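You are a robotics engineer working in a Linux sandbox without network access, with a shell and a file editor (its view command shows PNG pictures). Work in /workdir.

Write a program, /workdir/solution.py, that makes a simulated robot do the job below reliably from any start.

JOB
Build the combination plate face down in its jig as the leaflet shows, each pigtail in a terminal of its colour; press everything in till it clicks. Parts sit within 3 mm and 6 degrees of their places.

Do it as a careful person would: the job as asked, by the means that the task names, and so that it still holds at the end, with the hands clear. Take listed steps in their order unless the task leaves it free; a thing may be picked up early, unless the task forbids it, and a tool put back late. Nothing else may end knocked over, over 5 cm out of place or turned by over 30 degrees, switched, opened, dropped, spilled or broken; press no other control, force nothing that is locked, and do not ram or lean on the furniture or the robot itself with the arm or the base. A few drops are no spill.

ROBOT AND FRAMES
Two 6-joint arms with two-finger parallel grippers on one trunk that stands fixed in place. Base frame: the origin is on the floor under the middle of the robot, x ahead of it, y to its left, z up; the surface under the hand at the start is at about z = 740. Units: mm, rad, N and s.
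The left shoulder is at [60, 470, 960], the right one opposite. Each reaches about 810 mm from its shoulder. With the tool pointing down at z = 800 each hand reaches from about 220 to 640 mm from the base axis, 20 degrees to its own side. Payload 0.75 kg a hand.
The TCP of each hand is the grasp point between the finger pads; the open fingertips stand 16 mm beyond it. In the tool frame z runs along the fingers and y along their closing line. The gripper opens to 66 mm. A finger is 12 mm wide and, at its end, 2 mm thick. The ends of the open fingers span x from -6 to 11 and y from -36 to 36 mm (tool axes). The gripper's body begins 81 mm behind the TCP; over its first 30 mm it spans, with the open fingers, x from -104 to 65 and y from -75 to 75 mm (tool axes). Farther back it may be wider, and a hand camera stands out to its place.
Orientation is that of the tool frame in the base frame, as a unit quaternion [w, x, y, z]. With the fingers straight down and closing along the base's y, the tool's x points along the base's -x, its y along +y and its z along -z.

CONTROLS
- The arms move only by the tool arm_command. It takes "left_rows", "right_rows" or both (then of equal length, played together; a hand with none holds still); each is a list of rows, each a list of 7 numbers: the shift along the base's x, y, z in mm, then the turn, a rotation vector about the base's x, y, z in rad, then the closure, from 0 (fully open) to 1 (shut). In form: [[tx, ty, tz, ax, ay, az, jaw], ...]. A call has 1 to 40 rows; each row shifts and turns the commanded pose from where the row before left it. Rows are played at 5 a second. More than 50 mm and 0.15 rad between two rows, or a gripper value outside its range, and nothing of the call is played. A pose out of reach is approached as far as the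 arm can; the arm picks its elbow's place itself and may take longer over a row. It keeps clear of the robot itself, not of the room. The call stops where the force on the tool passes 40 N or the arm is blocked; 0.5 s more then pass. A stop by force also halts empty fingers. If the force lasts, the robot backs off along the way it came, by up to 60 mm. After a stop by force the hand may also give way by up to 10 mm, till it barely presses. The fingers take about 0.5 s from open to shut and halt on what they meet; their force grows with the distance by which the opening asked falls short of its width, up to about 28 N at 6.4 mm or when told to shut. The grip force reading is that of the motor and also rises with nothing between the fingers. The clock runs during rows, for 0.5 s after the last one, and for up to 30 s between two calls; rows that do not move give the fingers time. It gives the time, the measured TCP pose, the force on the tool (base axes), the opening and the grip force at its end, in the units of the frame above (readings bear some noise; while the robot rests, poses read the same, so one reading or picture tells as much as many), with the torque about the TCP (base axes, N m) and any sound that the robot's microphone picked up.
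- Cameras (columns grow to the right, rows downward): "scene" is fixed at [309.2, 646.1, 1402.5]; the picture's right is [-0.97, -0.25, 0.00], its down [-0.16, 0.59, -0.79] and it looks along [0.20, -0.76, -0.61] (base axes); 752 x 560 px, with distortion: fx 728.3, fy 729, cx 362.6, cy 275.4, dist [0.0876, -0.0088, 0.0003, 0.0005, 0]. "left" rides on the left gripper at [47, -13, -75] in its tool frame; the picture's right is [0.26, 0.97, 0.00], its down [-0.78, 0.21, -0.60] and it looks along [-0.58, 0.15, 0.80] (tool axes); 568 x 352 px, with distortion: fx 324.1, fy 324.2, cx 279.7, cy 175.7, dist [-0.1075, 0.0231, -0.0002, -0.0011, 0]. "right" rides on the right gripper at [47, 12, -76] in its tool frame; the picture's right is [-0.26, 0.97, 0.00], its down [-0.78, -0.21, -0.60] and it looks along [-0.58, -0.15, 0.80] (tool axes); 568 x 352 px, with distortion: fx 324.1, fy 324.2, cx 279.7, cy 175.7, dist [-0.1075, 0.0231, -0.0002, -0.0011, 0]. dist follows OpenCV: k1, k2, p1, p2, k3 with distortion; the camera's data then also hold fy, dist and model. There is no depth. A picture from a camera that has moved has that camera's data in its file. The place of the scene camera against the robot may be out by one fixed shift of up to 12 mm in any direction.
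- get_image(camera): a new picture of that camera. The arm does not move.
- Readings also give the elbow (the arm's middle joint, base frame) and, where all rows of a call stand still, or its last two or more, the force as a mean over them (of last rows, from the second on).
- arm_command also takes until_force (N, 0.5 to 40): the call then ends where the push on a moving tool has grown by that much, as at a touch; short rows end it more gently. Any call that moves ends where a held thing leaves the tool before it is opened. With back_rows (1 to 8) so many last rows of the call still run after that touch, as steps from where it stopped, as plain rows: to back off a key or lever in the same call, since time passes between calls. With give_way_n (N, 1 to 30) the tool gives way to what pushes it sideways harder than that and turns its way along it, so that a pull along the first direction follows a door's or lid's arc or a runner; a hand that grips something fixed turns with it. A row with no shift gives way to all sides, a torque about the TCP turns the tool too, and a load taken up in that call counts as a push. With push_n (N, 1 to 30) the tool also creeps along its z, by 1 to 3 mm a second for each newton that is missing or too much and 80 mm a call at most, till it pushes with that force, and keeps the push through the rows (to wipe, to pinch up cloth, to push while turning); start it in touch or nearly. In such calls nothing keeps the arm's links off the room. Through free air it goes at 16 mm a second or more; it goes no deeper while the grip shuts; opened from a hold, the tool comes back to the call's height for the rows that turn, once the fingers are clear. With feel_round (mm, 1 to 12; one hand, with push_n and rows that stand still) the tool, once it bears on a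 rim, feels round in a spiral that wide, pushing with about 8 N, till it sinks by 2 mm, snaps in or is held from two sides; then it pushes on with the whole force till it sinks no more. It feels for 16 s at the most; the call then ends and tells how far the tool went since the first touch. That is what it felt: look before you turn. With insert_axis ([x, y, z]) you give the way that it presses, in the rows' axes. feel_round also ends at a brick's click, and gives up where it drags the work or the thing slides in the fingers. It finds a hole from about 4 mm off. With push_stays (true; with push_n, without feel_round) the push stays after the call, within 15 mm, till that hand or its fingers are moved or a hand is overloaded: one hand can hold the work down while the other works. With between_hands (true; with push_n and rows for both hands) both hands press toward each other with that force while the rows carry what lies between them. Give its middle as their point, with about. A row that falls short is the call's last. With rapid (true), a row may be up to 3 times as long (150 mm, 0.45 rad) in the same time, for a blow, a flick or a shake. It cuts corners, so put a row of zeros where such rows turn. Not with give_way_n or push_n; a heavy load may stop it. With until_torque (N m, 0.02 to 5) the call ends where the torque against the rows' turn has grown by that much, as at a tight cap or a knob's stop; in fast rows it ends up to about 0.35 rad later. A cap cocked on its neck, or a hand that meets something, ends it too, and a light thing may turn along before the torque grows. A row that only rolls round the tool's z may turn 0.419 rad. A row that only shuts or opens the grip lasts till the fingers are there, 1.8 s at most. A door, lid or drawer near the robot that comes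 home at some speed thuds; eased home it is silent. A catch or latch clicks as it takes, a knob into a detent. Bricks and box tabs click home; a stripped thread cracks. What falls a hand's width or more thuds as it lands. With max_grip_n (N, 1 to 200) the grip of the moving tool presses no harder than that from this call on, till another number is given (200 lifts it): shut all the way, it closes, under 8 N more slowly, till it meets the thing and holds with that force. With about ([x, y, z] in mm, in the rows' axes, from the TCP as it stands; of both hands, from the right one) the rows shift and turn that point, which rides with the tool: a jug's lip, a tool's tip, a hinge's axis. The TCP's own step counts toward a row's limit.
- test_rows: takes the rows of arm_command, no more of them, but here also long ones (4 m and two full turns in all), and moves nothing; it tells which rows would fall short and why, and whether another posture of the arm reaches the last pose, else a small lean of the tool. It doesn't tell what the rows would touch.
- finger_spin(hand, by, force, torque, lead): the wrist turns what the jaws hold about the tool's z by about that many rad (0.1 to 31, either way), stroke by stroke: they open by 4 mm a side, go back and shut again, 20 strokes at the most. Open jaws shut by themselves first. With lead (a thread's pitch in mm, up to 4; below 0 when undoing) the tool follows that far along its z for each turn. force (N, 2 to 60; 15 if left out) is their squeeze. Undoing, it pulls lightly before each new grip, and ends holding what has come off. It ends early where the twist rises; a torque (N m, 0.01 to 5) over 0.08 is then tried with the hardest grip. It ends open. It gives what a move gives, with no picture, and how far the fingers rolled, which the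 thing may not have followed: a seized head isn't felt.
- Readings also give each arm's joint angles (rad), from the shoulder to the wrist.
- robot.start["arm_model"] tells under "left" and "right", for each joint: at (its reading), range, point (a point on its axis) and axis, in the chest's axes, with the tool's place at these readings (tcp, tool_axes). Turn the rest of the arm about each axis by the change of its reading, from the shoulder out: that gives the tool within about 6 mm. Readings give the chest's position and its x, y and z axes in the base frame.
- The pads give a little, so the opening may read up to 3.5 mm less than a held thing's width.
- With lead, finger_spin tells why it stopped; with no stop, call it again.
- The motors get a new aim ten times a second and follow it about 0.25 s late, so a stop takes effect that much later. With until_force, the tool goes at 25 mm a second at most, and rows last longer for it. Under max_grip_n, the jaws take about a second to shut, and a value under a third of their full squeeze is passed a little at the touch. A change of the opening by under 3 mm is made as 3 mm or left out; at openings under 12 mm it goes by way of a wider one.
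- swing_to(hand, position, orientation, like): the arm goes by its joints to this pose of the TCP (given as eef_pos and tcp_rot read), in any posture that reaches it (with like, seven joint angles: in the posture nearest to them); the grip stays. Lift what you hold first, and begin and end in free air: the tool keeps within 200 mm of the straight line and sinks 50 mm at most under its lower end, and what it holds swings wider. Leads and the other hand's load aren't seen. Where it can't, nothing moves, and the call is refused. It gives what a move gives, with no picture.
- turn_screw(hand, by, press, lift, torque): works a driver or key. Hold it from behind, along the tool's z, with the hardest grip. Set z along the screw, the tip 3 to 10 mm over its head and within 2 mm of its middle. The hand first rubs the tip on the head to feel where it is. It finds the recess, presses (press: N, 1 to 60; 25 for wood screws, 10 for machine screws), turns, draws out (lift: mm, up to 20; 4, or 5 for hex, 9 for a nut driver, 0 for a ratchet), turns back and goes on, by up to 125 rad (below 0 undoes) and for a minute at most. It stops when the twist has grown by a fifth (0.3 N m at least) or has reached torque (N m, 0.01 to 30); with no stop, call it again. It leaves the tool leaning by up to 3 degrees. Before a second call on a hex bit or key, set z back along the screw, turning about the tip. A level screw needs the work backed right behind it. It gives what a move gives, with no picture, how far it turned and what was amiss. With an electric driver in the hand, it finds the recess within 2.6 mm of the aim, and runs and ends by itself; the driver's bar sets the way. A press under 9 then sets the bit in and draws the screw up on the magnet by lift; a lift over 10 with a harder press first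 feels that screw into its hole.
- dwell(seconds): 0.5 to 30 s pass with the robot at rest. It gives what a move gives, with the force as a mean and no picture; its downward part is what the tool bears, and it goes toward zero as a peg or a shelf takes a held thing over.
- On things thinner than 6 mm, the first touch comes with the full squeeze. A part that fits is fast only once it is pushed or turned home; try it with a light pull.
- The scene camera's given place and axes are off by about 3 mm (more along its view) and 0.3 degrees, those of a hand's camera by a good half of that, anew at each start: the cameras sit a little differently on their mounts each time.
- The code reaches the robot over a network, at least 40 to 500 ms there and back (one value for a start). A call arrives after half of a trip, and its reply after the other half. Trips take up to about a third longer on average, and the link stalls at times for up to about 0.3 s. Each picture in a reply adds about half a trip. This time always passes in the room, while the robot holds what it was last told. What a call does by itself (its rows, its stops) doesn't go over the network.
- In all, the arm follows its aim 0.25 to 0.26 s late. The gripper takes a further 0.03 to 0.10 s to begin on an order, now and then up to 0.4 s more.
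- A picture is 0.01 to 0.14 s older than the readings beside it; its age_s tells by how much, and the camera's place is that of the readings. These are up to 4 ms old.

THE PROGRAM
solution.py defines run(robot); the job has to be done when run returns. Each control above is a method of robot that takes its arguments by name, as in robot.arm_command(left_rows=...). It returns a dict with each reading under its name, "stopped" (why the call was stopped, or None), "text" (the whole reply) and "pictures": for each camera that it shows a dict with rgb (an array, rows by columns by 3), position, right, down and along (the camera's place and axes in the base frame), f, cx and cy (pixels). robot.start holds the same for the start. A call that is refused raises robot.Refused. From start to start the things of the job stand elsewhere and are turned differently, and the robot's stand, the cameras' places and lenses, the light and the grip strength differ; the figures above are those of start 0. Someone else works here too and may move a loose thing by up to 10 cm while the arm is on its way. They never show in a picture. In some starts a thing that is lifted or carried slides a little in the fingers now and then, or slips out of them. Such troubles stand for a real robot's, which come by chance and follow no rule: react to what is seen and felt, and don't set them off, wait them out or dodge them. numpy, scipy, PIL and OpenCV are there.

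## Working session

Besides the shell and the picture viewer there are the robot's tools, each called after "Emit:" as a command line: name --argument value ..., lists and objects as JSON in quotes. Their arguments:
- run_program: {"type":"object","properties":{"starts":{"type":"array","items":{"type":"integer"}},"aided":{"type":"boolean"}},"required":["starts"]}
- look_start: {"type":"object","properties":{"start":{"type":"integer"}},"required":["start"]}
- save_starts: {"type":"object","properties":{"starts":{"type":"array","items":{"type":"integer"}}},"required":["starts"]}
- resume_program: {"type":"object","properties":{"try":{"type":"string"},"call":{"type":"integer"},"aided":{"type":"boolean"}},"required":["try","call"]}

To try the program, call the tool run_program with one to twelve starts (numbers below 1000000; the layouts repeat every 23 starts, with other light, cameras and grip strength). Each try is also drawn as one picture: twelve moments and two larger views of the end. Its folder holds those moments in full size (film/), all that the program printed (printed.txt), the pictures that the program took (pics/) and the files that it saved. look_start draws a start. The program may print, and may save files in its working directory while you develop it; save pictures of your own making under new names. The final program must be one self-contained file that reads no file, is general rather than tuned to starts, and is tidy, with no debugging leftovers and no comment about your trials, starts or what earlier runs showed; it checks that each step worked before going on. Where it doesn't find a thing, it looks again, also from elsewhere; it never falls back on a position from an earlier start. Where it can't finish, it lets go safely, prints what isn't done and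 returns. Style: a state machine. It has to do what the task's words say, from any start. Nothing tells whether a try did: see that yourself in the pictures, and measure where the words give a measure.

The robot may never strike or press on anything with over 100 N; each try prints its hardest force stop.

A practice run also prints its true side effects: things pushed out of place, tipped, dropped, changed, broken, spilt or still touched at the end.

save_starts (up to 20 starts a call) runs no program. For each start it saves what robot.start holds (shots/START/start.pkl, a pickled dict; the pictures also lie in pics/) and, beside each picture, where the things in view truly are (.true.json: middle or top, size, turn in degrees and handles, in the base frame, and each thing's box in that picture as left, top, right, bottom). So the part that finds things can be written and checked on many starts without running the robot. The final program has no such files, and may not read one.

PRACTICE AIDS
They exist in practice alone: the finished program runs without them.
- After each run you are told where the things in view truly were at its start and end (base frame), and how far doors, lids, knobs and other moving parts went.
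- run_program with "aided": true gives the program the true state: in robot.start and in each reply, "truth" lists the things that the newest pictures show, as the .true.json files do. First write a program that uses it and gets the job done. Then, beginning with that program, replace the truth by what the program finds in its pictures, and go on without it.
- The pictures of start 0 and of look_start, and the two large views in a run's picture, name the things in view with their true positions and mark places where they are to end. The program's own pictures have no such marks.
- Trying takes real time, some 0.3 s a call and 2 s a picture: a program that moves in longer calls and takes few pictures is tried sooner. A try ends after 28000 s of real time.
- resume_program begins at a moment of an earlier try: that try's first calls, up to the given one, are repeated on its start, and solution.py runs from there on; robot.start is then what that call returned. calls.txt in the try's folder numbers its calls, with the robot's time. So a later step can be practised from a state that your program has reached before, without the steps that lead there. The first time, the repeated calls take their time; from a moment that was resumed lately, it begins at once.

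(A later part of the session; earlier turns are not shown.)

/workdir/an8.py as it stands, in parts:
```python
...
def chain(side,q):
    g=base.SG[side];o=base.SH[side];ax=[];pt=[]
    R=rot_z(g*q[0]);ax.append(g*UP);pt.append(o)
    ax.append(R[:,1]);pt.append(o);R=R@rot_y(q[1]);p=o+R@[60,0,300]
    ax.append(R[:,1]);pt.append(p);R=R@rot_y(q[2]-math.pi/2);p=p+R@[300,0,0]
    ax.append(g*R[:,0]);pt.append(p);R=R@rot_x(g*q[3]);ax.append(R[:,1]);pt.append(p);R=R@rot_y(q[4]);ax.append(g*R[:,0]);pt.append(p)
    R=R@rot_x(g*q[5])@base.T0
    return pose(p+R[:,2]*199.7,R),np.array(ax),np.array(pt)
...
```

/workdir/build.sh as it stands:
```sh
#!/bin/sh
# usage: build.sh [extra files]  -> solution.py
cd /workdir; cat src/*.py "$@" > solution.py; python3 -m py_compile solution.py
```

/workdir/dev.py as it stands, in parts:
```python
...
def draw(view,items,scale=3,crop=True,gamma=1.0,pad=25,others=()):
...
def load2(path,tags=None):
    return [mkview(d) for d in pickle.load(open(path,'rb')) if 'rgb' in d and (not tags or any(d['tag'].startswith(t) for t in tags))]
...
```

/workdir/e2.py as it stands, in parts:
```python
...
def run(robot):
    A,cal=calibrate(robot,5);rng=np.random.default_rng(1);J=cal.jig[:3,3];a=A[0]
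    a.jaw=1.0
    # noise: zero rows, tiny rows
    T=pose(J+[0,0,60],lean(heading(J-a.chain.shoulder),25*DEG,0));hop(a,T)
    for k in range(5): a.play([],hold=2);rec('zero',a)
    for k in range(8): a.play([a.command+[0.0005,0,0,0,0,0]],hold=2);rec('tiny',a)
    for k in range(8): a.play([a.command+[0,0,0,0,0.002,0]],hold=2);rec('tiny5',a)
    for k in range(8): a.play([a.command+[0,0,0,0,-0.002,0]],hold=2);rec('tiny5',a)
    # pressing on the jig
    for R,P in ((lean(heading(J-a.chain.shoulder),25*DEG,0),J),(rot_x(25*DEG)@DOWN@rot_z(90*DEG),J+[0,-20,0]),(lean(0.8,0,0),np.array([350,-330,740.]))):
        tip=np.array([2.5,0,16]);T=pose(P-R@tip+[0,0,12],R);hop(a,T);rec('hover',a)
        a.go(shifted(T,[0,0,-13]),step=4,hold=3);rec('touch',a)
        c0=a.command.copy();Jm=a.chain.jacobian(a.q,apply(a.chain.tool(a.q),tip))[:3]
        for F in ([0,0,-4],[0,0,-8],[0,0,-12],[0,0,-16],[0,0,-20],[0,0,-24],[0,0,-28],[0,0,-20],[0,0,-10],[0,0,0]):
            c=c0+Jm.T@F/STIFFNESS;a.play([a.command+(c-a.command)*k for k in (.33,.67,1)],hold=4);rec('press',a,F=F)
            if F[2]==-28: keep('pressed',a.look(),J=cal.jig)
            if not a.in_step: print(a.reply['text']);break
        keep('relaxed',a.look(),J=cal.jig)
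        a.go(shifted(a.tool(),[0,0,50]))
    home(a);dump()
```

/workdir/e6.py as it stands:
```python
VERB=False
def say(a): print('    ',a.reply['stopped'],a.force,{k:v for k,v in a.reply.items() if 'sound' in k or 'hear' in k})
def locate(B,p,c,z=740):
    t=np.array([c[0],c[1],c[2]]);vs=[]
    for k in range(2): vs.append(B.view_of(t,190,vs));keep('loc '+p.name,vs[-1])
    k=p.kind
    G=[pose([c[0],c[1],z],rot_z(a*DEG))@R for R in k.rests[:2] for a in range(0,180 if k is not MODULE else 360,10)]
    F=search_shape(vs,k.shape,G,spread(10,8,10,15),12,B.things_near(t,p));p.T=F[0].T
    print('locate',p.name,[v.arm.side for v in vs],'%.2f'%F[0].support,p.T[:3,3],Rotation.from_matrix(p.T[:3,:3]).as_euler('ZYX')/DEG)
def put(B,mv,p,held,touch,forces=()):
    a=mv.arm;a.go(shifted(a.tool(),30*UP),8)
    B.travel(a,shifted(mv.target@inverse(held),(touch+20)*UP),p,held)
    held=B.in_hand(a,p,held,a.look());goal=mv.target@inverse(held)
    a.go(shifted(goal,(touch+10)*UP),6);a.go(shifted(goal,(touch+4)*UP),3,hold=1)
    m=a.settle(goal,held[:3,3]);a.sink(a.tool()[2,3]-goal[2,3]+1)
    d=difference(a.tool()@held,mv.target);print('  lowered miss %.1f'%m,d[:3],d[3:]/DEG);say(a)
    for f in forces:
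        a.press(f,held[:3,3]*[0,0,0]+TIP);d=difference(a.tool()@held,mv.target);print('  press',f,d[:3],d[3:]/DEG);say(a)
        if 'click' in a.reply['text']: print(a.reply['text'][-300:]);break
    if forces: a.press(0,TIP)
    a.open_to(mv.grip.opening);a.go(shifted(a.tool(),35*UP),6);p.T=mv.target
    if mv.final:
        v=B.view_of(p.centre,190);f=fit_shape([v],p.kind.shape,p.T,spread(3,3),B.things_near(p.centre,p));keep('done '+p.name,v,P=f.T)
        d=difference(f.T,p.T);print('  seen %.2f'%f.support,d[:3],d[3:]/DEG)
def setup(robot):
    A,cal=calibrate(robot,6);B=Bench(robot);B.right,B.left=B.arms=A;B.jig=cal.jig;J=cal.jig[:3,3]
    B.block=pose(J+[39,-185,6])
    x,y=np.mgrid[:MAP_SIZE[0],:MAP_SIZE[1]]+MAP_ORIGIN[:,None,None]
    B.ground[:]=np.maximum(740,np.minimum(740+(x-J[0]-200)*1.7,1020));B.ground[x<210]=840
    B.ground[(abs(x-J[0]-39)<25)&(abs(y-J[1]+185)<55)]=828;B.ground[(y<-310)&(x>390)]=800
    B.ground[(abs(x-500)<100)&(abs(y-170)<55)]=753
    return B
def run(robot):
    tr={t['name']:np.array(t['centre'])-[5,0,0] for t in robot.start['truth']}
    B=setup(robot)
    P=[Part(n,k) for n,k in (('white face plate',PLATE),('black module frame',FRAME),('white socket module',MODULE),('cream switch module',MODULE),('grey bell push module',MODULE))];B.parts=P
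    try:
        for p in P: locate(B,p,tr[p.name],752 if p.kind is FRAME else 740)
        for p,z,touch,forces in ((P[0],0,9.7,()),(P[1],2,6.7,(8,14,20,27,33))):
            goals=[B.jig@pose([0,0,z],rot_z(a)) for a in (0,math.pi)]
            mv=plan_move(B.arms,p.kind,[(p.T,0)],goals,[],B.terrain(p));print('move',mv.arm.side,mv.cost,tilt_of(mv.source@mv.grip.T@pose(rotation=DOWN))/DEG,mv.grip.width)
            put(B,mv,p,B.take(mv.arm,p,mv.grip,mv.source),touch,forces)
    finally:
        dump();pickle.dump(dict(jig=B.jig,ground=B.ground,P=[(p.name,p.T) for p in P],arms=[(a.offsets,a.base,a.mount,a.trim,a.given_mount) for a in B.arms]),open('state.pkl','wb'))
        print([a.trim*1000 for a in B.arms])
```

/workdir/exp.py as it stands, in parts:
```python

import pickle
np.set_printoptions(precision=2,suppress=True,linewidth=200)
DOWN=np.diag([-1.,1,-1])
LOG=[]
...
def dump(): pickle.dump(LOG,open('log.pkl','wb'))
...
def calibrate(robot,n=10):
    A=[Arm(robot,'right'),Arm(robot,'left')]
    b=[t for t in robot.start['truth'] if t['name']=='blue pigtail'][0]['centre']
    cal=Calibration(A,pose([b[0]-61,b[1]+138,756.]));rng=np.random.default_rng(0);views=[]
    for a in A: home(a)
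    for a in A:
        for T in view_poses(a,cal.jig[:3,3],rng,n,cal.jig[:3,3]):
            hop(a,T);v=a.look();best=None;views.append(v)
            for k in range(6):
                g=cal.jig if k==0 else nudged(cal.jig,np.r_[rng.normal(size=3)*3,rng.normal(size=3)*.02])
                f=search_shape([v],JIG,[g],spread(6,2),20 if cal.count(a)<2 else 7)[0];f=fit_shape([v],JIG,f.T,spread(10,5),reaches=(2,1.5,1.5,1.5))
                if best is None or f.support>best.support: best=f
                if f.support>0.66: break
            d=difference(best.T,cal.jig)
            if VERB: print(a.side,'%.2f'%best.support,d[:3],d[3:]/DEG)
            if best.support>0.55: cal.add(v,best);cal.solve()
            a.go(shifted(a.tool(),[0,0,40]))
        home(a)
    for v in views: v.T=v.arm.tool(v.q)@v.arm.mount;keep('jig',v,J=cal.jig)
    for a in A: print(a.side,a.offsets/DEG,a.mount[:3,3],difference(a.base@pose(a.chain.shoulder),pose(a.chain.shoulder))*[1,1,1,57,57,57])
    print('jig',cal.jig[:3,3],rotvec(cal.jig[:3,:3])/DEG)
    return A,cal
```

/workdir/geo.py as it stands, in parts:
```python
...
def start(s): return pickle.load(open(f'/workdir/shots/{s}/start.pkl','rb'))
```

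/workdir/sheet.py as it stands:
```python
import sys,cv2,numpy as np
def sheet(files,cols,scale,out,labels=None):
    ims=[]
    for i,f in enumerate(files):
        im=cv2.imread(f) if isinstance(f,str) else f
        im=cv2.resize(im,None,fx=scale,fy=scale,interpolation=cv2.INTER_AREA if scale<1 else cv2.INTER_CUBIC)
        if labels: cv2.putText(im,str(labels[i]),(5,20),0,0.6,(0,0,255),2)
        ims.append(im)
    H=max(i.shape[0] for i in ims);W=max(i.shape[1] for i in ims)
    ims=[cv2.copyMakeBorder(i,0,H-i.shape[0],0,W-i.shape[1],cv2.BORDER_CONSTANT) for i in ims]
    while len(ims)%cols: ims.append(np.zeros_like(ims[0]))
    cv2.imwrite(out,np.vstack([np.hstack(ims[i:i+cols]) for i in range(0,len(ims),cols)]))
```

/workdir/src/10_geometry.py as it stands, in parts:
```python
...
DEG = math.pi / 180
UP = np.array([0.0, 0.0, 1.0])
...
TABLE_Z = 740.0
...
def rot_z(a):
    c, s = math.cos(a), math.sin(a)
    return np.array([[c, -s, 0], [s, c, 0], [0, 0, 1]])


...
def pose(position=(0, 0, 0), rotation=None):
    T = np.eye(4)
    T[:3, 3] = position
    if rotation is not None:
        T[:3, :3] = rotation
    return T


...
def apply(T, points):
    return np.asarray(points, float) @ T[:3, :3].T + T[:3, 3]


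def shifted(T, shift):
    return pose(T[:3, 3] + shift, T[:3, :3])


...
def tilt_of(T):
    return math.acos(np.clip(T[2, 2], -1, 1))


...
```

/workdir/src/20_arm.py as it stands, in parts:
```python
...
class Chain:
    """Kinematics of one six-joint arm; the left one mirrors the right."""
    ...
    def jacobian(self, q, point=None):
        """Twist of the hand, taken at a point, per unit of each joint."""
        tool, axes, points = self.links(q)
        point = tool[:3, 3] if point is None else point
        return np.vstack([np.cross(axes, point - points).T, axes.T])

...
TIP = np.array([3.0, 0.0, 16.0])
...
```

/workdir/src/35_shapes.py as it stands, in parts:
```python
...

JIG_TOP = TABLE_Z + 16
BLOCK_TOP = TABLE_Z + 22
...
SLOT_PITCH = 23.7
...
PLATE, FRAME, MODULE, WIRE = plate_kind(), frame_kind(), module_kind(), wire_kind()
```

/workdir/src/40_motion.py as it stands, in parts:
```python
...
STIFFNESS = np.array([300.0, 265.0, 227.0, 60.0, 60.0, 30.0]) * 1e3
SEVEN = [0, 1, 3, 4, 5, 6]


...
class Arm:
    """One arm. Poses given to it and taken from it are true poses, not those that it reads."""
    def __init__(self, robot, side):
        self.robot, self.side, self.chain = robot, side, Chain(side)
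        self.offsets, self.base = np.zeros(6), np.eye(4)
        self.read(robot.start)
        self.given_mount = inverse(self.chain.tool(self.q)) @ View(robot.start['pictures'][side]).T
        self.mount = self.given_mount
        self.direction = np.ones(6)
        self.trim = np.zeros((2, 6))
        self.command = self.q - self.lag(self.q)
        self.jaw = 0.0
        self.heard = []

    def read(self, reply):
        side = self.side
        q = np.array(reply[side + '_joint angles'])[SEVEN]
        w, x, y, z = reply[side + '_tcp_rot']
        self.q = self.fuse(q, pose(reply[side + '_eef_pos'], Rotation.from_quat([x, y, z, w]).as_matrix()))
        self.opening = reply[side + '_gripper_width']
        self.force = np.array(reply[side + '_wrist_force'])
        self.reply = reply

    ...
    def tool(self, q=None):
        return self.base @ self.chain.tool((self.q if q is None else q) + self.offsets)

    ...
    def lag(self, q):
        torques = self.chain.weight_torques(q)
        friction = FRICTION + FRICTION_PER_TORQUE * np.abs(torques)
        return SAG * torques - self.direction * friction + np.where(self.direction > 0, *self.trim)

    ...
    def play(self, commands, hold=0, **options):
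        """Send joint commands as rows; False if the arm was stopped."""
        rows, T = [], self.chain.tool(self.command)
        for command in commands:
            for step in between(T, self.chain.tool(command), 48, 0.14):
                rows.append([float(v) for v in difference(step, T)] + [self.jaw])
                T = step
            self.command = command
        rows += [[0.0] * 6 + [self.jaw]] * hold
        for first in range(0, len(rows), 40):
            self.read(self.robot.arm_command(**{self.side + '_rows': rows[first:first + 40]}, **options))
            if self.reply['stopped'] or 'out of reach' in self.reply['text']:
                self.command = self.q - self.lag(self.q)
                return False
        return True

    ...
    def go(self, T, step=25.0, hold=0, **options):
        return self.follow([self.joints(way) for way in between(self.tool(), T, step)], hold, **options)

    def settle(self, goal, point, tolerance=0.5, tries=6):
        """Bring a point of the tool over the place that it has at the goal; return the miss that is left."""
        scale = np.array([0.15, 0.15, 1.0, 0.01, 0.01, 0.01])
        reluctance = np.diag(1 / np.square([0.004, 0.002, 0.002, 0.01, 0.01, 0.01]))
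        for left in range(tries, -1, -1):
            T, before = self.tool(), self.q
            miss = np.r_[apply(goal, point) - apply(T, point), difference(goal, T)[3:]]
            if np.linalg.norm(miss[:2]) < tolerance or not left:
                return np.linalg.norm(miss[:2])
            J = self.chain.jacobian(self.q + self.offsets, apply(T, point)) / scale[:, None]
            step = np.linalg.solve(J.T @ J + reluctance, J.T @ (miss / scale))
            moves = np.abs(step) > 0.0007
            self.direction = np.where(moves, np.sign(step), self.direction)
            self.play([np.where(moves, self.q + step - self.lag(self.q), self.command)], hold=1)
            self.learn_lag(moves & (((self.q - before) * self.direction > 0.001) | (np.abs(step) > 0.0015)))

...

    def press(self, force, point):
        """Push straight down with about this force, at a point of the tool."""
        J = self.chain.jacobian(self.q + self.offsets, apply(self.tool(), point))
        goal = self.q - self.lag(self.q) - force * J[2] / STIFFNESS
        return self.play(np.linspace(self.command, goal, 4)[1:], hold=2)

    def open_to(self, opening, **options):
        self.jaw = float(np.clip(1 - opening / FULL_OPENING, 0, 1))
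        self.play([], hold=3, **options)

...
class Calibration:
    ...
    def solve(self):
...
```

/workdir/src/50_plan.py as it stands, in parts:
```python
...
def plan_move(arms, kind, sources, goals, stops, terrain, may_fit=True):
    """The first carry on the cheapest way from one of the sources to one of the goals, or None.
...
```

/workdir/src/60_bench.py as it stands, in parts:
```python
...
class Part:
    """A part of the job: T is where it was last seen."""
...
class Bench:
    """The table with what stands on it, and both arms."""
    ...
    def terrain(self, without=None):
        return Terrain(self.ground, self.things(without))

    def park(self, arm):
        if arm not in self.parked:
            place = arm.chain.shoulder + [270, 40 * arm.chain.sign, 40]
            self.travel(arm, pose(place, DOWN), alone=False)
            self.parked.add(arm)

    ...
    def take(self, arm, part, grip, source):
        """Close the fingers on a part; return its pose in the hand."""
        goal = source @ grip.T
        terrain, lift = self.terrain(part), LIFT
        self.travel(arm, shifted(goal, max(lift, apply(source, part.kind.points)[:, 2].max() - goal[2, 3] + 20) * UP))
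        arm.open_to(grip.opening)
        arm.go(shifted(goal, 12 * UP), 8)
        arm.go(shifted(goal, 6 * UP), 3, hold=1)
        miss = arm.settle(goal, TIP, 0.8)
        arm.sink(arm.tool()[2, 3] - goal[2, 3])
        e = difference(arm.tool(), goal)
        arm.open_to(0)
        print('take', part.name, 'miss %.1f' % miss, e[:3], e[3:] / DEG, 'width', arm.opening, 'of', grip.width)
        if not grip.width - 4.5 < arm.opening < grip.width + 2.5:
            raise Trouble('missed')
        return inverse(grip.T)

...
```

Emit:
run_program --starts '[0]' --aided true

```text
start 0: the program ran to its end; ended at 242 s after 143 calls; force stops 2, the hardest at 40 N; side effects: none; picture: runs/013_start0/film.png
truly, at the start (base frame, mm): white face plate middle [313.0, -52.0, 744.0], turned 64.0 degrees; black module frame middle [558.0, 168.0, 761.0], turned -129.0 degrees; white socket module middle [311.0, -208.0, 751.0], turned 84.0 degrees; cream switch module middle [624.0, -107.0, 751.0], turned 88.0 degrees; grey bell push module middle [628.0, -34.0, 751.0], turned 68.0 degrees; blue pigtail middle [548.0, -168.0, 788.0], turned -90.0 degrees; green pigtail middle [549.0, -200.0, 788.0], turned -90.0 degrees; red pigtail middle [511.0, -167.0, 788.0], turned -90.0 degrees; black pigtail middle [548.0, -232.0, 788.0], turned -90.0 degrees; brown pigtail middle [511.0, -198.0, 788.0], turned -90.0 degrees; yellow pigtail middle [547.0, -264.0, 788.0], turned -90.0 degrees; white pigtail middle [512.0, -232.0, 788.0], turned -90.0 degrees; third blue terminal lever middle [443.0, -364.0, 776.0], turned to 60.0 degrees (shut 0.0, open 60.0); third orange terminal lever middle [460.0, -356.0, 776.0], turned to 60.0 degrees (shut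 0.0, open 60.0); second blue terminal lever middle [452.0, -382.0, 776.0], turned to 60.0 degrees (shut 0.0, open 60.0); second orange terminal lever middle [469.0, -374.0, 776.0], turned to 60.0 degrees (shut 0.0, open 60.0)
truly, at the end (base frame, mm): white face plate middle [489.0, -29.0, 762.0], turned -90.0 degrees; black module frame middle [489.0, -29.0, 768.0], turned 90.0 degrees; cream switch module middle [624.0, -107.0, 751.0], turned 88.0 degrees; grey bell push module middle [628.0, -34.0, 751.0], turned 68.0 degrees; blue pigtail middle [548.0, -168.0, 788.0], turned -90.0 degrees; brown pigtail middle [511.0, -198.0, 788.0], turned -90.0 degrees; white pigtail middle [512.0, -232.0, 788.0], turned -90.0 degrees; second blue terminal lever middle [452.0, -382.0, 776.0], turned to 60.0 degrees (shut 0.0, open 60.0); third blue terminal lever middle [443.0, -364.0, 776.0], turned to 60.0 degrees (shut 0.0, open 60.0); first blue terminal lever middle [460.0, -399.0, 776.0], turned to 60.0 degrees (shut 0.0, open 60.0); second orange terminal lever middle [469.0, -374.0, 776.0], turned to 60.0 degrees (shut 0.0, open 60.0); third orange terminal lever middle [460.0, -356.0, 776.0], turned to 60.0 degrees (shut 0.0, open 60.0); first orange terminal lever middle [477.0, -392.0, 776.0], turned to 60.0 degrees (shut 0.0, open 60.0); lever-terminal switch middle [460.0, -378.0, 754.0], turned -65.0 degrees; combination plate leaflet middle [787.0, 6.0, 873.0], turned -90.0 degrees; blue bridge lead middle [408.0, -740.0, 765.0], turned -90.0 degrees
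truly, parts that move: third blue terminal lever turns from 0 (shut) to 60 (open) degrees: 60 at the start, 60 to 60 on the way, 60 at the end; third orange terminal lever turns from 0 (shut) to 60 (open) degrees: 60 at the start, 60 to 60 on the way, 60 at the end; second blue terminal lever turns from 0 (shut) to 60 (open) degrees: 60 at the start, 60 to 60 on the way, 60 at the end; second orange terminal lever turns from 0 (shut) to 60 (open) degrees: 60 at the start, 60 to 60 on the way, 60 at the end; first blue terminal lever turns from 0 (shut) to 60 (open) degrees: 60 at the start, 60 to 60 on the way, 60 at the end; first orange terminal lever turns from 0 (shut) to 60 (open) degrees: 60 at the start, 60 to 60 on the way, 60 at the end
right [-0.85 -0.08  0.12  2.29  1.81  0.25] [ 47.55  11.82 -73.99] [ 0.07 -0.15 -0.05  0.14  0.04 -0.08]
left [ 0.26  0.01  0.19 -0.82  0.89 -2.53] [ 48.44 -12.42 -76.28] [-0.07  0.15  0.07  0.01  0.02 -0.02]
jig [485.79 -29.82 756.  ] [-0.03 -0.01 -0.31]
locate white face plate ['right', 'right'] 0.70 [308.06 -51.12 738.5 ] [153.86   0.3    0.14]
locate black module frame ['left', 'left'] 0.62 [554.11 167.72 752.17] [140.33  -0.03  -0.25]
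locate white socket module ['right', 'right'] 0.67 [ 303.69 -224.01  749.6 ] [173.45   0.6   90.3 ]
locate cream switch module ['right', 'right'] 0.73 [ 618.51 -124.49  749.76] [177.55  -0.17  88.52]
locate grey bell push module ['right', 'right'] 0.65 [617.94 -50.18 750.05] [158.12  -0.09  89.65]
move right 0.28680263386732835 5.1513160307878945 2.2
take white face plate miss 0.3 [-0.17 -0.93 -0.25] [-0.35  0.02  0.02] width 1.5 of 2.2
  in hand 0.60 [-0.03 -0.15  1.4 ] [ 0.4  -0.2  -0.08]
  lowered miss 0.3 [-0.56  0.32  0.13] [ 0.09 -0.2   0.19]
     None [-2.8 -3.1  2.6] {}
  seen 0.83 [-0.57 -0.48  0.58] [-0.5  -0.37  0.04]
move left 1.3807869631933998 25.249619822615667 53
take black module frame miss 0.8 [0.99 0.2  2.76] [-0.1  -0.44 -0.19] width 51.9 of 53
  in hand 0.73 [-2.75  0.33  1.38] [-0.01 -0.33 -0.06]
  lowered miss 0.8 [ 0.49 -0.9   1.71] [-0.17 -0.33  0.19]
     None [-2.7  5.7  6.6] {}
  press 8 [ 0.34 -1.28  1.3 ] [-0.28 -0.28  0.09]
     None [ 1.7 -3.  10.1] {}
  press 14 [ 0.42 -0.88  1.07] [-0.26 -0.28  0.05]
     None [ 5.7 -4.7 16.9] {}
  press 20 [-0.48  0.12 -0.03] [-0.27 -0.33 -0.01]
     None [ 15.1 -14.5  22.7] {'heard': 'snap'}
  press 27 [-0.78  0.27  0.3 ] [-0.47 -0.52 -0.02]
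     stopped in row 5 (left hand): the force on the tool passed its limit at 40 N (the readings are from after the stop); the commanded pose is now the measured one [ 0.7 -0.6  1.7] {}
  press 33 [-1.06  0.54  0.11] [-0.73 -0.93 -0.11]
     stopped in row 4 (left hand): the force on the tool passed its limit at 40 N (the readings are from after the stop); the commanded pose is now the measured one [ 1.4 -1.3  1.3] {}
  seen 0.57 [-1.12  0.66  2.74] [0.58 0.17 0.32]
[array([[ 0.  ,  0.57, -0.96,  0.  ,  0.  ,  0.  ],
       [ 0.  ,  0.  ,  0.  , -0.4 ,  0.93,  0.  ]]), array([[ 0.21,  0.16,  0.28,  1.41, -0.18,  0.28],
       [ 0.  ,  0.  ,  0.  ,  0.03, -1.88, -0.16]])]
```

```bash
cd /workdir && tail -22 runs/013_start0/calls.txt | cut -c1-260 && cat > t1.py <<'EOF'
from dev import *
V=load2('runs/013_start0/log.pkl',['held','done'])
ims=[]
for v in V:
    k=PLATE if 'plate' in v.tag else FRAME
    ims.append(draw(v,[(k.shape,v.d['P'])],scale=1.5,crop=False))
sheet(ims,2,1,'v/t.png')
EOF
python3 t1.py
```

```text
122 215.1 s swing_to
123 215.2 s get_image
124 216.4 s arm_command
125 217.9 s arm_command
126 218.9 s arm_command
127 219.9 s arm_command
128 221.0 s arm_command
129 222.0 s arm_command
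130 223.1 s arm_command
131 224.1 s arm_command
132 225.3 s arm_command
133 226.9 s arm_command
134 228.6 s arm_command
135 230.2 s arm_command
136 231.7 s arm_command
137 233.1 s arm_command
138 234.8 s arm_command
139 236.0 s arm_command
140 237.8 s arm_command
141 241.2 s arm_command
142 242.2 s swing_to
143 242.3 s get_image
```

View /workdir/v/t.png

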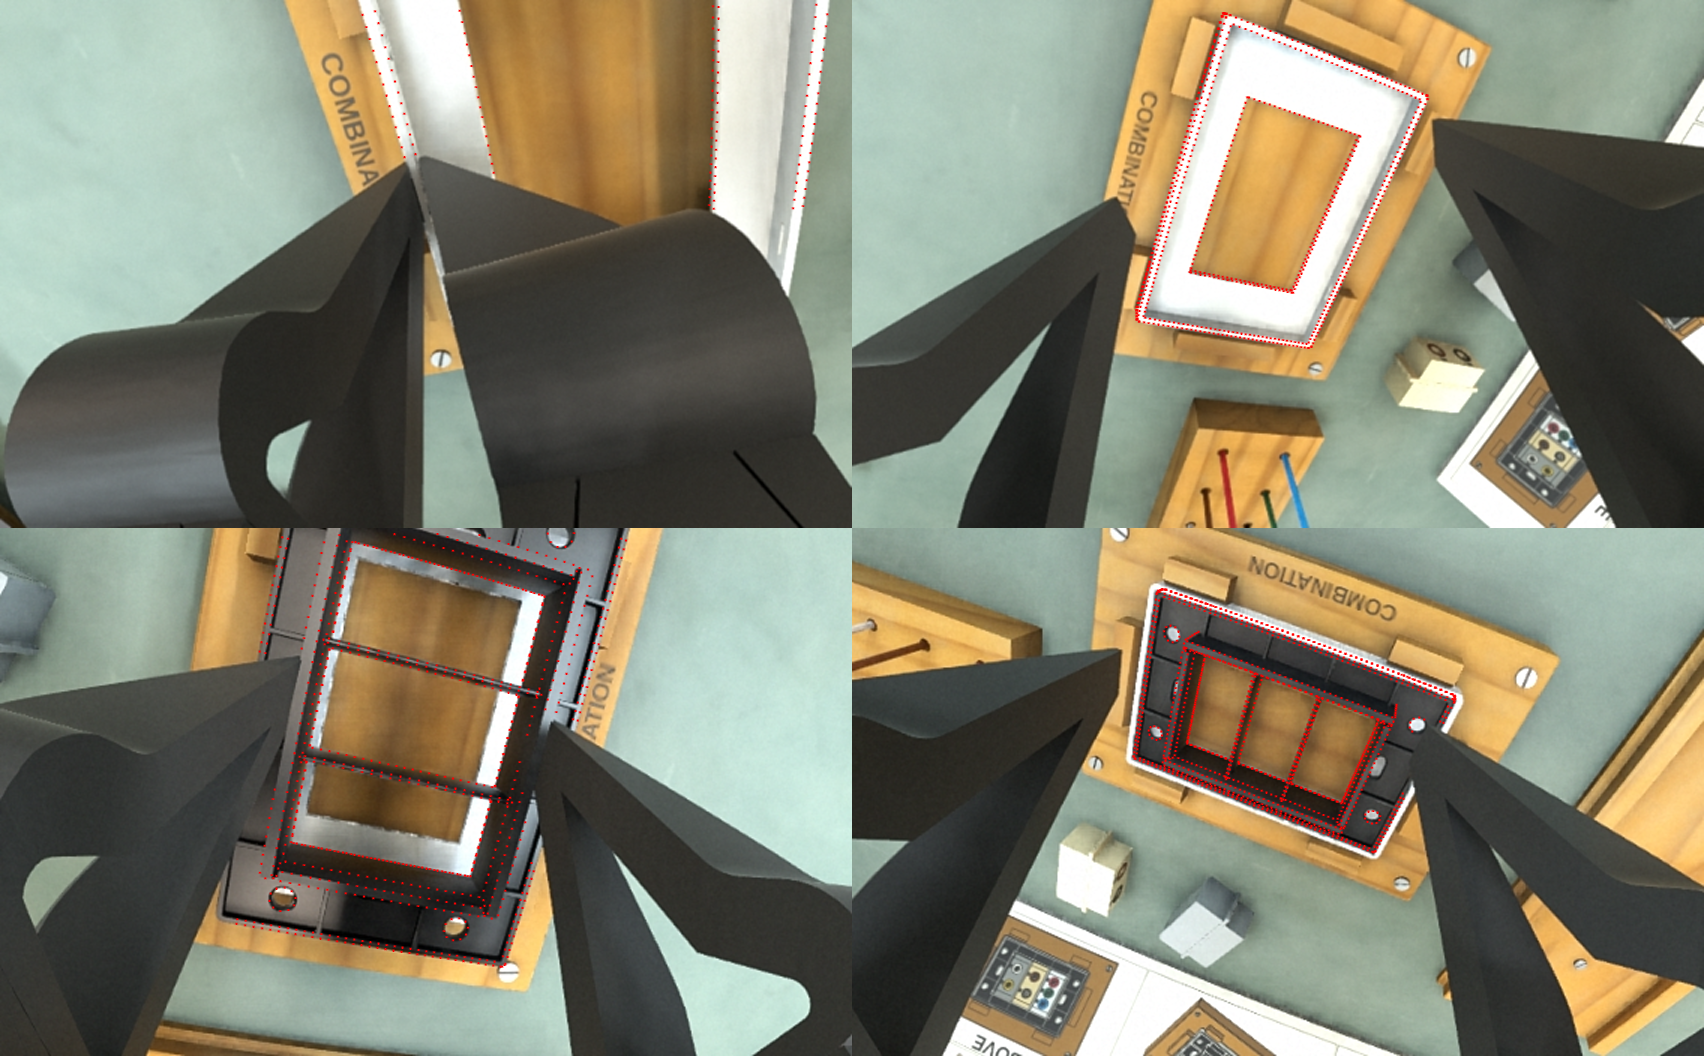

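```bash
cd /workdir
python3 - <<'EOF'
s=open('src/40_motion.py').read()
a=s.index('    def press(self');b=s.index('    def open_to')
s=s[:a]+'''    def press(self, force, point):
        """Change the command so that the hand pushes straight down with this force, at a point of the tool."""
        lever = self.tool()[:3, :3] @ point
        wanted = force * np.r_[UP, np.cross(lever, UP)]
        change = self.chain.jacobian(self.q).T @ (self.wrench - wanted) / STIFFNESS
        return self.play([self.command + change * k / 3 for k in (1, 2, 3)], hold=2)

'''+s[b:]
s=s.replace('''        self.force = np.array(reply[side + '_wrist_force'])
''','''        self.wrench = np.r_[reply[side + '_wrist_force'], np.multiply(reply[side + '_wrist_torque'], 1000)]
        self.heard += [reply['heard']] if reply.get('heard') else []
''')
s=s.replace('''        self.read(robot.start)
''','''        self.heard = []
        self.read(robot.start)
''').replace('''        self.jaw = 0.0
        self.heard = []
''','''        self.jaw = 0.0
''')
s=s.replace('''            step = np.linalg.solve(J.T @ J + reluctance, J.T @ (miss / scale))
''','''            step = np.linalg.solve(J.T @ J + reluctance, J.T @ (miss / scale))
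            if step[SHOULDER] < 0:
                J[:, SHOULDER] = 0
                step = np.linalg.solve(J.T @ J + reluctance, J.T @ (miss / scale))
''')
s=s.replace('SEVEN = [0, 1, 3, 4, 5, 6]','SEVEN = [0, 1, 3, 4, 5, 6]\nSHOULDER = 1')
s=s.replace('''            if self.reply['stopped'] or 'out of reach' in self.reply['text']:
                self.command = self.q - self.lag(self.q)
''','''            if self.reply['stopped'] or 'out of reach' in self.reply['text']:
                self.command = self.q
''')
open('src/40_motion.py','w').write(s)
s=open('src/35_shapes.py').read()
s=s.replace('JIG_TOP = TABLE_Z + 16','JIG_TOP = TABLE_Z + 17.5')
open('src/35_shapes.py','w').write(s)
s=open('exp.py').read()
s=s.replace("pose([b[0]-61,b[1]+138,756.])","pose([b[0]-61,b[1]+138,JIG_TOP])")
s+='''
class Counter:
    def __init__(s,robot,n=0): s.r=robot;s.n=n;s.start=robot.start;s.Refused=robot.Refused
    def __getattr__(s,k):
        f=getattr(s.r,k)
        def g(**kw):
            s.n+=1;return f(**kw)
        return g
KINDS=dict(PLATE=PLATE,FRAME=FRAME,MODULE=MODULE,WIRE=WIRE)
def checkpoint(B,tag=''):
    d=dict(n=B.robot.n,bench={k:v for k,v in B.__dict__.items() if isinstance(v,(np.ndarray,float,int,dict)) or v is None},parked=[a.side for a in B.parked],
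      arms=[{k:v for k,v in a.__dict__.items() if k not in('robot','chain','reply')} for a in B.arms],
      parts=[{k:(v if k!='kind' else [n for n in KINDS if KINDS[n] is v][0]) for k,v in p.__dict__.items()} for p in B.parts])
    import zlib;open('ck%d.pkl'%B.robot.n,'wb').write(zlib.compress(pickle.dumps(d)));print('ck',B.robot.n,tag)
def restore(robot,path):
    import zlib;d=pickle.loads(zlib.decompress(open(path,'rb').read()));robot=Counter(robot,d['n'])
    B=Bench.__new__(Bench);B.__dict__.update(d['bench']);B.robot=robot;B.arms=[]
    for x in d['arms']:
        a=Arm.__new__(Arm);a.__dict__.update(x);a.robot=robot;a.chain=Chain(a.side);B.arms.append(a)
    B.right,B.left=B.arms;B.parked={a for a in B.arms if a.side in d['parked']};B.parts=[]
    for x in d['parts']:
        p=Part.__new__(Part);p.__dict__.update(x);p.kind=KINDS[x['kind']];B.parts.append(p)
    return B
'''
open('exp.py','w').write(s)
s=open('e6.py').read()
s=s.replace("a.reply['stopped'],a.force,{k:v for k,v in a.reply.items() if 'sound' in k or 'hear' in k}","a.reply['stopped'],a.wrench.round(),a.reply.get('heard')")
s=s.replace("""d[:3],d[3:]/DEG);say(a)
        if 'click' in a.reply['text']: print(a.reply['text'][-300:]);break""","""d[:3],d[3:]/DEG,end='');say(a)
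        if a.reply.get('heard') and f>30: break""")
s=s.replace("d[:3],d[3:]/DEG);say(a)\n    for f","d[:3],d[3:]/DEG,end='');say(a)\n    for f")
s=s[:s.index('def run(')]
open('e6.py','w').write(s)
open('e7.py','w').write('''
def stops_for(B,p):
    S=[]
    for xy in ((370,-120),(370,-20),(370,80)):
        S+=[pose([*xy,740],rot_z(a*DEG))@R for R in p.kind.rests[:1] for a in range(0,360,30)]
    return S
def run(robot):
    tr={t['name']:np.array(t['centre'])-[5,0,0] for t in robot.start['truth']}
    B=setup(Counter(robot))
    P=[Part(n,k) for n,k in (('white face plate',PLATE),('black module frame',FRAME),('white socket module',MODULE),('cream switch module',MODULE),('grey bell push module',MODULE))];B.parts=P
    try:
        for p in P: locate(B,p,tr[p.name],752 if p.kind is FRAME else 740)
        for p,z,touch,forces in ((P[0],0,9.7,()),(P[1],2,6.7,(10,16,22,28,32,35))):
            goals=[B.jig@pose([0,0,z],rot_z(a)) for a in (0,math.pi)]
            mv=plan_move(B.arms,p.kind,[(p.T,0)],goals,[],B.terrain(p));print('move',mv.arm.side,mv.cost,tilt_of(mv.source@mv.grip.T@pose(rotation=DOWN))/DEG,mv.grip.width)
            put(B,mv,p,B.take(mv.arm,p,mv.grip,mv.source),touch,forces)
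        checkpoint(B)
        p=P[2];goals=[B.jig@pose([0,SLOT_PITCH,0],rot_z(a)) for a in (0,math.pi)]
        for k in range(3):
            mv=plan_move(B.arms,p.kind,[(p.T,0)],goals,stops_for(B,p),B.terrain(p));print('move',mv.arm.side,mv.cost,[tilt_of(T@mv.grip.T@pose(rotation=DOWN))/DEG for T in (mv.source,mv.target)],mv.grip.width,mv.final,mv.target[:3,3])
            put(B,mv,p,B.take(mv.arm,p,mv.grip,mv.source),18 if mv.final else 0,(10,16,22,28,32,35) if mv.final else ())
            if mv.final: break
            locate(B,p,p.centre)
        checkpoint(B)
    finally:
        dump()
''')
EOF
./build.sh exp.py e6.py e7.py
```

```text
(no output)
```

Emit:
run_program --starts '[0]' --aided true

```text
start 0: the program ran to its end; ended at 348 s after 216 calls; force stops 5, the hardest at 44 N; side effects: none; picture: runs/014_start0/film.png
truly, at the start (base frame, mm): white face plate middle [313.0, -52.0, 744.0], turned 64.0 degrees; black module frame middle [558.0, 168.0, 761.0], turned -129.0 degrees; white socket module middle [311.0, -208.0, 751.0], turned 84.0 degrees; cream switch module middle [624.0, -107.0, 751.0], turned 88.0 degrees; grey bell push module middle [628.0, -34.0, 751.0], turned 68.0 degrees; blue pigtail middle [548.0, -168.0, 788.0], turned -90.0 degrees; green pigtail middle [549.0, -200.0, 788.0], turned -90.0 degrees; red pigtail middle [511.0, -167.0, 788.0], turned -90.0 degrees; black pigtail middle [548.0, -232.0, 788.0], turned -90.0 degrees; brown pigtail middle [511.0, -198.0, 788.0], turned -90.0 degrees; yellow pigtail middle [547.0, -264.0, 788.0], turned -90.0 degrees; white pigtail middle [512.0, -232.0, 788.0], turned -90.0 degrees; third blue terminal lever middle [443.0, -364.0, 776.0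], turned to 60.0 degrees (shut 0.0, open 60.0); third orange terminal lever middle [460.0, -356.0, 776.0], turned to 60.0 degrees (shut 0.0, open 60.0); second blue terminal lever middle [452.0, -382.0, 776.0], turned to 60.0 degrees (shut 0.0, open 60.0); second orange terminal lever middle [469.0, -374.0, 776.0], turned to 60.0 degrees (shut 0.0, open 60.0)
truly, at the end (base frame, mm): white face plate middle [339.0, 29.0, 744.0], turned 64.0 degrees; black module frame middle [487.0, -33.0, 766.0], turned 90.0 degrees; white socket module middle [487.0, -37.0, 783.0], turned 90.0 degrees; cream switch module middle [624.0, -107.0, 751.0], turned 88.0 degrees; grey bell push module middle [628.0, -34.0, 751.0], turned 68.0 degrees; blue pigtail middle [548.0, -168.0, 788.0], turned -90.0 degrees; green pigtail middle [549.0, -200.0, 788.0], turned -90.0 degrees; red pigtail middle [511.0, -167.0, 788.0], turned -90.0 degrees; black pigtail middle [548.0, -232.0, 788.0], turned -90.0 degrees; brown pigtail middle [511.0, -198.0, 788.0], turned -90.0 degrees; white pigtail middle [512.0, -232.0, 788.0], turned -90.0 degrees; combination plate leaflet middle [787.0, 6.0, 873.0], turned -90.0 degrees; third blue terminal lever middle [443.0, -364.0, 776.0], turned to 60.0 degrees (shut 0.0, open 60.0); second blue terminal lever middle [452.0, -382.0, 776.0], turned to 60.0 degrees (shut 0.0, open 60.0); lever-terminal switch middle [460.0, -378.0, 754.0], turned -65.0 degrees; first blue terminal lever middle [460.0, -399.0, 776.0], turned to 60.0 degrees (shut 0.0, open 60.0)
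truly, parts that move: third blue terminal lever turns from 0 (shut) to 60 (open) degrees: 60 at the start, 60 to 60 on the way, 60 at the end; third orange terminal lever turns from 0 (shut) to 60 (open) degrees: 60 at the start, 60 to 60 on the way, 60 at the end; second blue terminal lever turns from 0 (shut) to 60 (open) degrees: 60 at the start, 60 to 60 on the way, 60 at the end; second orange terminal lever turns from 0 (shut) to 60 (open) degrees: 60 at the start, 60 to 60 on the way, 60 at the end; first blue terminal lever turns from 0 (shut) to 60 (open) degrees: 60 at the start, 60 to 60 on the way, 60 at the end
s 32 [ 2.09  0.14 -1.  ] [-0.24 -0.6   0.58]     stopped in row 5 (left hand): the force on the tool passed its limit at 40 N (the readings are from after the stop); the commanded pose is now the measured one [  -8.    8.    2. -250.  -70.   50.] None
  press 35 [-2.75  3.73  0.7 ] [ 0.32 -0.41 -0.19]     stopped in row 5 (left hand): the force on the tool passed its limit at 44 N (the readings are from after the stop); the commanded pose is now the measured one [ -10.   10.    0. -150.  -90.   50.] None
  seen 0.27 [-0.56  1.14  0.84] [-2.01 -3.06 -0.9 ]
ck 149 
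move right 7.566953658439523 [39.91562642763556, 50.0] 40 False [ 370. -120.  740.]
take white socket module miss 0.5 [-0.43 -0.01  0.23] [-0.32  0.19 -0.05] width 39.6 of 40
  in hand 0.76 [-0.81 -0.17  0.56] [-0.06 -0.37 -0.56]
  lowered miss 0.5 [-0.07 -0.31  0.36] [0.49 0.42 0.35]     None [ -5. -12.   4.  60.  10. 120.] None
locate white socket module ['right', 'right'] 0.70 [ 370.22 -120.82  740.57] [30.38 -0.18 -2.91]
move right 0.623222212863584 [17.093699522338262, 19.989301718295515] 40 True [485.48  -5.99 757.47]
take white socket module miss 0.3 [ 0.17 -0.39  0.15] [-0.42  0.02  0.03] width 39.3 of 40
  in hand 0.53 [-1.28  0.3   1.16] [-0.33 -1.78 -0.63]
  lowered miss 4.9 [ 6.55  5.85 14.67] [ 0.8  -1.83  0.06]     None [   2.   -2.   27. -420.  300.   30.] None
  press 10 [ 9.23  6.15 15.14] [ 0.91 -2.47  0.19]     None [-16. -17.   7.   0. 190. 150.] None
  press 16 [-1.25 -1.98 12.83] [-0.73 -0.55  1.65]     None [   8.    7.   23.  300. -770.  -10.] None
  press 22 [ 0.24 -1.03 12.95] [-0.48 -0.83  1.15]     None [  -9.   -8.   17. -190.  310.   50.] None
  press 28 [-3.62 -5.03 11.69] [-1.58 -0.25  1.97]     stopped in row 5 (right hand): the force on the tool passed its limit at 40 N (the readings are from after the stop); the commanded pose is now the measured one [  -8.   -8.   -1. -160.  110.   50.] None
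  press 32 [ -4.99 -14.95  12.03] [-2.48  0.22  2.86]     stopped in row 5 (right hand): the force on the tool passed its limit at 40 N (the readings are from after the stop); the commanded pose is now the measured one [ -9. -10.  -0. -50. -10.  10.] None
  press 35 [ -4.42 -37.33   4.68] [-5.22  1.83  2.25]     stopped in row 5 (right hand): the force on the tool passed its limit at 40 N (the readings are from after the stop); the commanded pose is now the measured one [  -4.   -2.    1. -100.  -90.   20.] None
  seen 0.56 [ -0.75 -10.12   6.55] [-8.78 -0.85 -0.45]
ck 216
```

```bash
cd /workdir && head -28 runs/014_start0/printed.txt | cut -c1-200
```

```text
right [-0.82 -0.21  0.27  2.25  1.79  0.16] [ 47.46  11.68 -74.22] [ 0.07 -0.11  0.21  0.2   0.03 -0.07]
left [ 0.25 -0.09  0.14 -0.78  1.08 -2.43] [ 48.73 -12.68 -76.52] [-0.06  0.11  0.04  0.01  0.01 -0.02]
jig [485.4  -29.69 757.48] [-0.01 -0.02 -0.19]
locate white face plate ['right', 'right'] 0.68 [308.02 -51.29 739.96] [153.99   0.5    0.16]
locate black module frame ['left', 'left'] 0.61 [553.61 167.68 753.24] [140.37  -0.07   0.  ]
locate white socket module ['right', 'right'] 0.69 [ 303.48 -224.09  750.86] [173.76   0.78  89.91]
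locate cream switch module ['right', 'right'] 0.73 [ 618.06 -124.38  751.57] [177.54  -0.12  88.9 ]
locate grey bell push module ['right', 'right'] 0.59 [617.65 -50.17 752.55] [158.16  -0.39  90.84]
move right 0.2862673122441116 5.185228956515907 2.2
take white face plate miss 0.6 [0.38 0.6  1.12] [ 0.24 -0.06  0.01] width 0.0 of 2.2
  in hand 0.13 [-0.76  0.14  0.99] [-0.07 -0.87  0.46]
  lowered miss 0.6 [ 1.07 -0.4   2.81] [ 0.17 -0.47 -0.11]     None [   7.   10.   -4. -140.  180.   10.] None
  seen 0.22 [-0.7   0.74 -1.71] [1.41 1.74 0.39]
move left 1.3546525053925875 24.99766655288801 53
take black module frame miss 0.3 [ 0.18  0.32 -0.19] [-0.35 -0.11 -0.4 ] width 51.9 of 53
  in hand 0.71 [ 0.43 -0.19 -0.56] [ 0.24  0.31 -0.14]
  lowered miss 0.5 [ 0.94  0.02 -0.81] [-0.02 -0.09  0.16]     None [  0.   1.   7. 130. -80. -50.] None
  press 10 [ 0.69  0.76 -0.67] [ 0.07 -0.07  0.06]     None [ -11.    8.    6. -430. -120.  130.] None
  press 16 [-2.42  3.62 -1.13] [ 0.85  0.45 -0.91]     None [  16.  -15.   15. -180. -920.  250.] None
  press 22 [ 2.53 -0.17 -1.29] [-0.1  -0.75  0.21]     None [   2.   -1.   20.  270.  990. -320.] None
  press 28 [ 2.58 -0.07 -1.48] [-0.1  -0.65  0.42]     None [   0.   -1.   23. -240.  550. -110.] None
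  press 32 [ 2.09  0.14 -1.  ] [-0.24 -0.6   0.58]     stopped in row 5 (left hand): the force on the tool passed its limit at 40 N (the readings are from after the stop); the commanded pose is now th
  press 35 [-2.75  3.73  0.7 ] [ 0.32 -0.41 -0.19]     stopped in row 5 (left hand): the force on the tool passed its limit at 44 N (the readings are from after the stop); the commanded pose is now th
  seen 0.27 [-0.56  1.14  0.84] [-2.01 -3.06 -0.9 ]
ck 149 
move right 7.566953658439523 [39.91562642763556, 50.0] 40 False [ 370. -120.  740.]
take white socket module miss 0.5 [-0.43 -0.01  0.23] [-0.32  0.19 -0.05] width 39.6 of 40
  in hand 0.76 [-0.81 -0.17  0.56] [-0.06 -0.37 -0.56]
```

```bash
cd /workdir && python3 - <<'EOF'
s=open('exp.py').read()
s+='''
TRACE=[]
_read=Arm.read
def _traced(self,reply):
    _read(self,reply)
    if hasattr(self,'command'): TRACE.append(dict(side=self.side,n=getattr(self.robot,'n',0),cmd=self.command.copy(),q=self.q.copy(),w=self.wrench.copy(),dir=self.direction.copy(),trim=self.trim.copy(),who=[f.function for f in __import__('inspect').stack(0)[1:4]],stopped=reply['stopped']))
Arm.read=_traced
def dump(): pickle.dump(LOG,open('log.pkl','wb'));pickle.dump(TRACE,open('trace.pkl','wb'))
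'''
open('exp.py','w').write(s)
s=open('src/40_motion.py').read()
a=s.index('    def press(self');b=s.index('    def open_to')
s=s[:a]+'''    def press(self, force, point):
        """Add this much to the hand's push straight down, at a point of the tool."""
        J = self.chain.jacobian(self.q + self.offsets, apply(self.tool(), point))
        return self.play([self.command - force * J[2] / STIFFNESS * k / 3 for k in (1, 2, 3)], hold=2)

'''+s[b:]
open('src/40_motion.py','w').write(s)
s=open('src/60_bench.py').read()
s=s.replace("if not grip.width - 4.5 < arm.opening","if not max(grip.width - 4.5, 0.5) < arm.opening")
open('src/60_bench.py','w').write(s)
s=open('e6.py').read()
s=s.replace("""        if a.reply.get('heard') and f>30: break""","""        if a.reply.get('heard') or a.reply['stopped']: break""")
s=s.replace("    if forces: a.press(0,TIP)\n","    if forces and not a.reply['stopped']: a.play([c0],1)\n").replace("    for f in forces:","    c0=a.command\n    for f in forces:")
s+='''
def fetch(B,p,goals,stops):
    for k in range(3):
        mv=plan_move(B.arms,p.kind,[(p.T,0)],goals,stops,B.terrain(p));print('move',mv.arm.side,'%.2f'%mv.cost,[round(tilt_of(T@mv.grip.T@pose(rotation=DOWN))/DEG) for T in (mv.source,mv.target)],mv.grip.width,mv.final,mv.target[:3,3])
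        try: return mv,B.take(mv.arm,p,mv.grip,mv.source)
        except Trouble:
            a=mv.arm;a.open_to(mv.grip.opening);a.go(shifted(a.tool(),40*UP));B.park(a)
            tr={t['name']:np.array(t['centre'])-[5,0,0] for t in B.robot.get_image(camera='scene')['truth']};locate(B,p,tr[p.name])
'''
open('e6.py','w').write(s)
s=open('e7.py').read()
a=s.index('        for p,z,touch')
s=s[:a]+'''        checkpoint(B)
        for p,z,touch,forces in ((P[0],0,9.7,()),(P[1],2,6.7,(6,)*5)):
            goals=[B.jig@pose([0,0,z],rot_z(a)) for a in (0,math.pi)]
            mv,held=fetch(B,p,goals,[]);put(B,mv,p,held,touch,forces)
        checkpoint(B)
        p=P[2];goals=[B.jig@pose([0,SLOT_PITCH,0],rot_z(a)) for a in (0,math.pi)]
        for k in range(3):
            mv,held=fetch(B,p,goals,stops_for(B,p));put(B,mv,p,held,18 if mv.final else 0,(6,)*5 if mv.final else ())
            if mv.final: break
            locate(B,p,p.centre);checkpoint(B)
        checkpoint(B)
    finally:
        dump()
'''
open('e7.py','w').write(s)
s=open('exp.py').read()
s=s.replace("import pickle\n","import pickle,builtins\n_out=open('out.txt','w')\ndef print(*a,**k): builtins.print(*a,file=_out,flush=True,**k)\n",1)
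open('exp.py','w').write(s)
EOF
cat > last.sh <<'EOF'
#!/bin/sh
d=$(ls -d /workdir/runs/* | tail -1); echo $d; cut -c1-${2:-170} $d/out.txt | tail -n +${1:-1}; tail -12 $d/printed.txt
EOF
chmod +x last.sh; ./build.sh exp.py e6.py e7.py
```

```text
(no output)
```

Emit:
run_program --starts '[0]' --aided true

```text
start 0: the program ran to its end; ended at 334 s after 204 calls; force stops 0; side effects: none; picture: runs/015_start0/film.png
truly, at the start (base frame, mm): white face plate middle [313.0, -52.0, 744.0], turned 64.0 degrees; black module frame middle [558.0, 168.0, 761.0], turned -129.0 degrees; white socket module middle [311.0, -208.0, 751.0], turned 84.0 degrees; cream switch module middle [624.0, -107.0, 751.0], turned 88.0 degrees; grey bell push module middle [628.0, -34.0, 751.0], turned 68.0 degrees; blue pigtail middle [548.0, -168.0, 788.0], turned -90.0 degrees; green pigtail middle [549.0, -200.0, 788.0], turned -90.0 degrees; red pigtail middle [511.0, -167.0, 788.0], turned -90.0 degrees; black pigtail middle [548.0, -232.0, 788.0], turned -90.0 degrees; brown pigtail middle [511.0, -198.0, 788.0], turned -90.0 degrees; yellow pigtail middle [547.0, -264.0, 788.0], turned -90.0 degrees; white pigtail middle [512.0, -232.0, 788.0], turned -90.0 degrees; third blue terminal lever middle [443.0, -364.0, 776.0], turned to 60.0 degrees (shut 0.0, open 60.0); third orange terminal lever middle [460.0, -356.0, 776.0], turned to 60.0 degrees (shut 0.0, open 60.0); second blue terminal lever middle [452.0, -382.0, 776.0], turned to 60.0 degrees (shut 0.0, open 60.0); second orange terminal lever middle [469.0, -374.0, 776.0], turned to 60.0 degrees (shut 0.0, open 60.0)
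truly, at the end (base frame, mm): white face plate middle [489.0, -30.0, 762.0], turned -90.0 degrees; black module frame middle [489.0, -30.0, 768.0], turned 90.0 degrees; white socket module middle [489.0, -6.0, 775.0], turned 90.0 degrees; cream switch module middle [624.0, -107.0, 751.0], turned 88.0 degrees; grey bell push module middle [628.0, -34.0, 751.0], turned 68.0 degrees; red pigtail middle [511.0, -167.0, 788.0], turned -90.0 degrees; brown pigtail middle [511.0, -198.0, 788.0], turned -90.0 degrees; yellow pigtail middle [547.0, -264.0, 788.0], turned -90.0 degrees; white pigtail middle [512.0, -232.0, 788.0], turned -90.0 degrees; combination plate leaflet middle [787.0, 6.0, 873.0], turned -90.0 degrees; first blue terminal lever middle [460.0, -399.0, 776.0], turned to 60.0 degrees (shut 0.0, open 60.0)
truly, parts that move: third blue terminal lever turns from 0 (shut) to 60 (open) degrees: 60 at the start, 60 to 60 on the way, 60 at the end; third orange terminal lever turns from 0 (shut) to 60 (open) degrees: 60 at the start, 60 to 60 on the way, 60 at the end; second blue terminal lever turns from 0 (shut) to 60 (open) degrees: 60 at the start, 60 to 60 on the way, 60 at the end; second orange terminal lever turns from 0 (shut) to 60 (open) degrees: 60 at the start, 60 to 60 on the way, 60 at the end; first blue terminal lever turns from 0 (shut) to 60 (open) degrees: 60 at the start, 60 to 60 on the way, 60 at the end
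```

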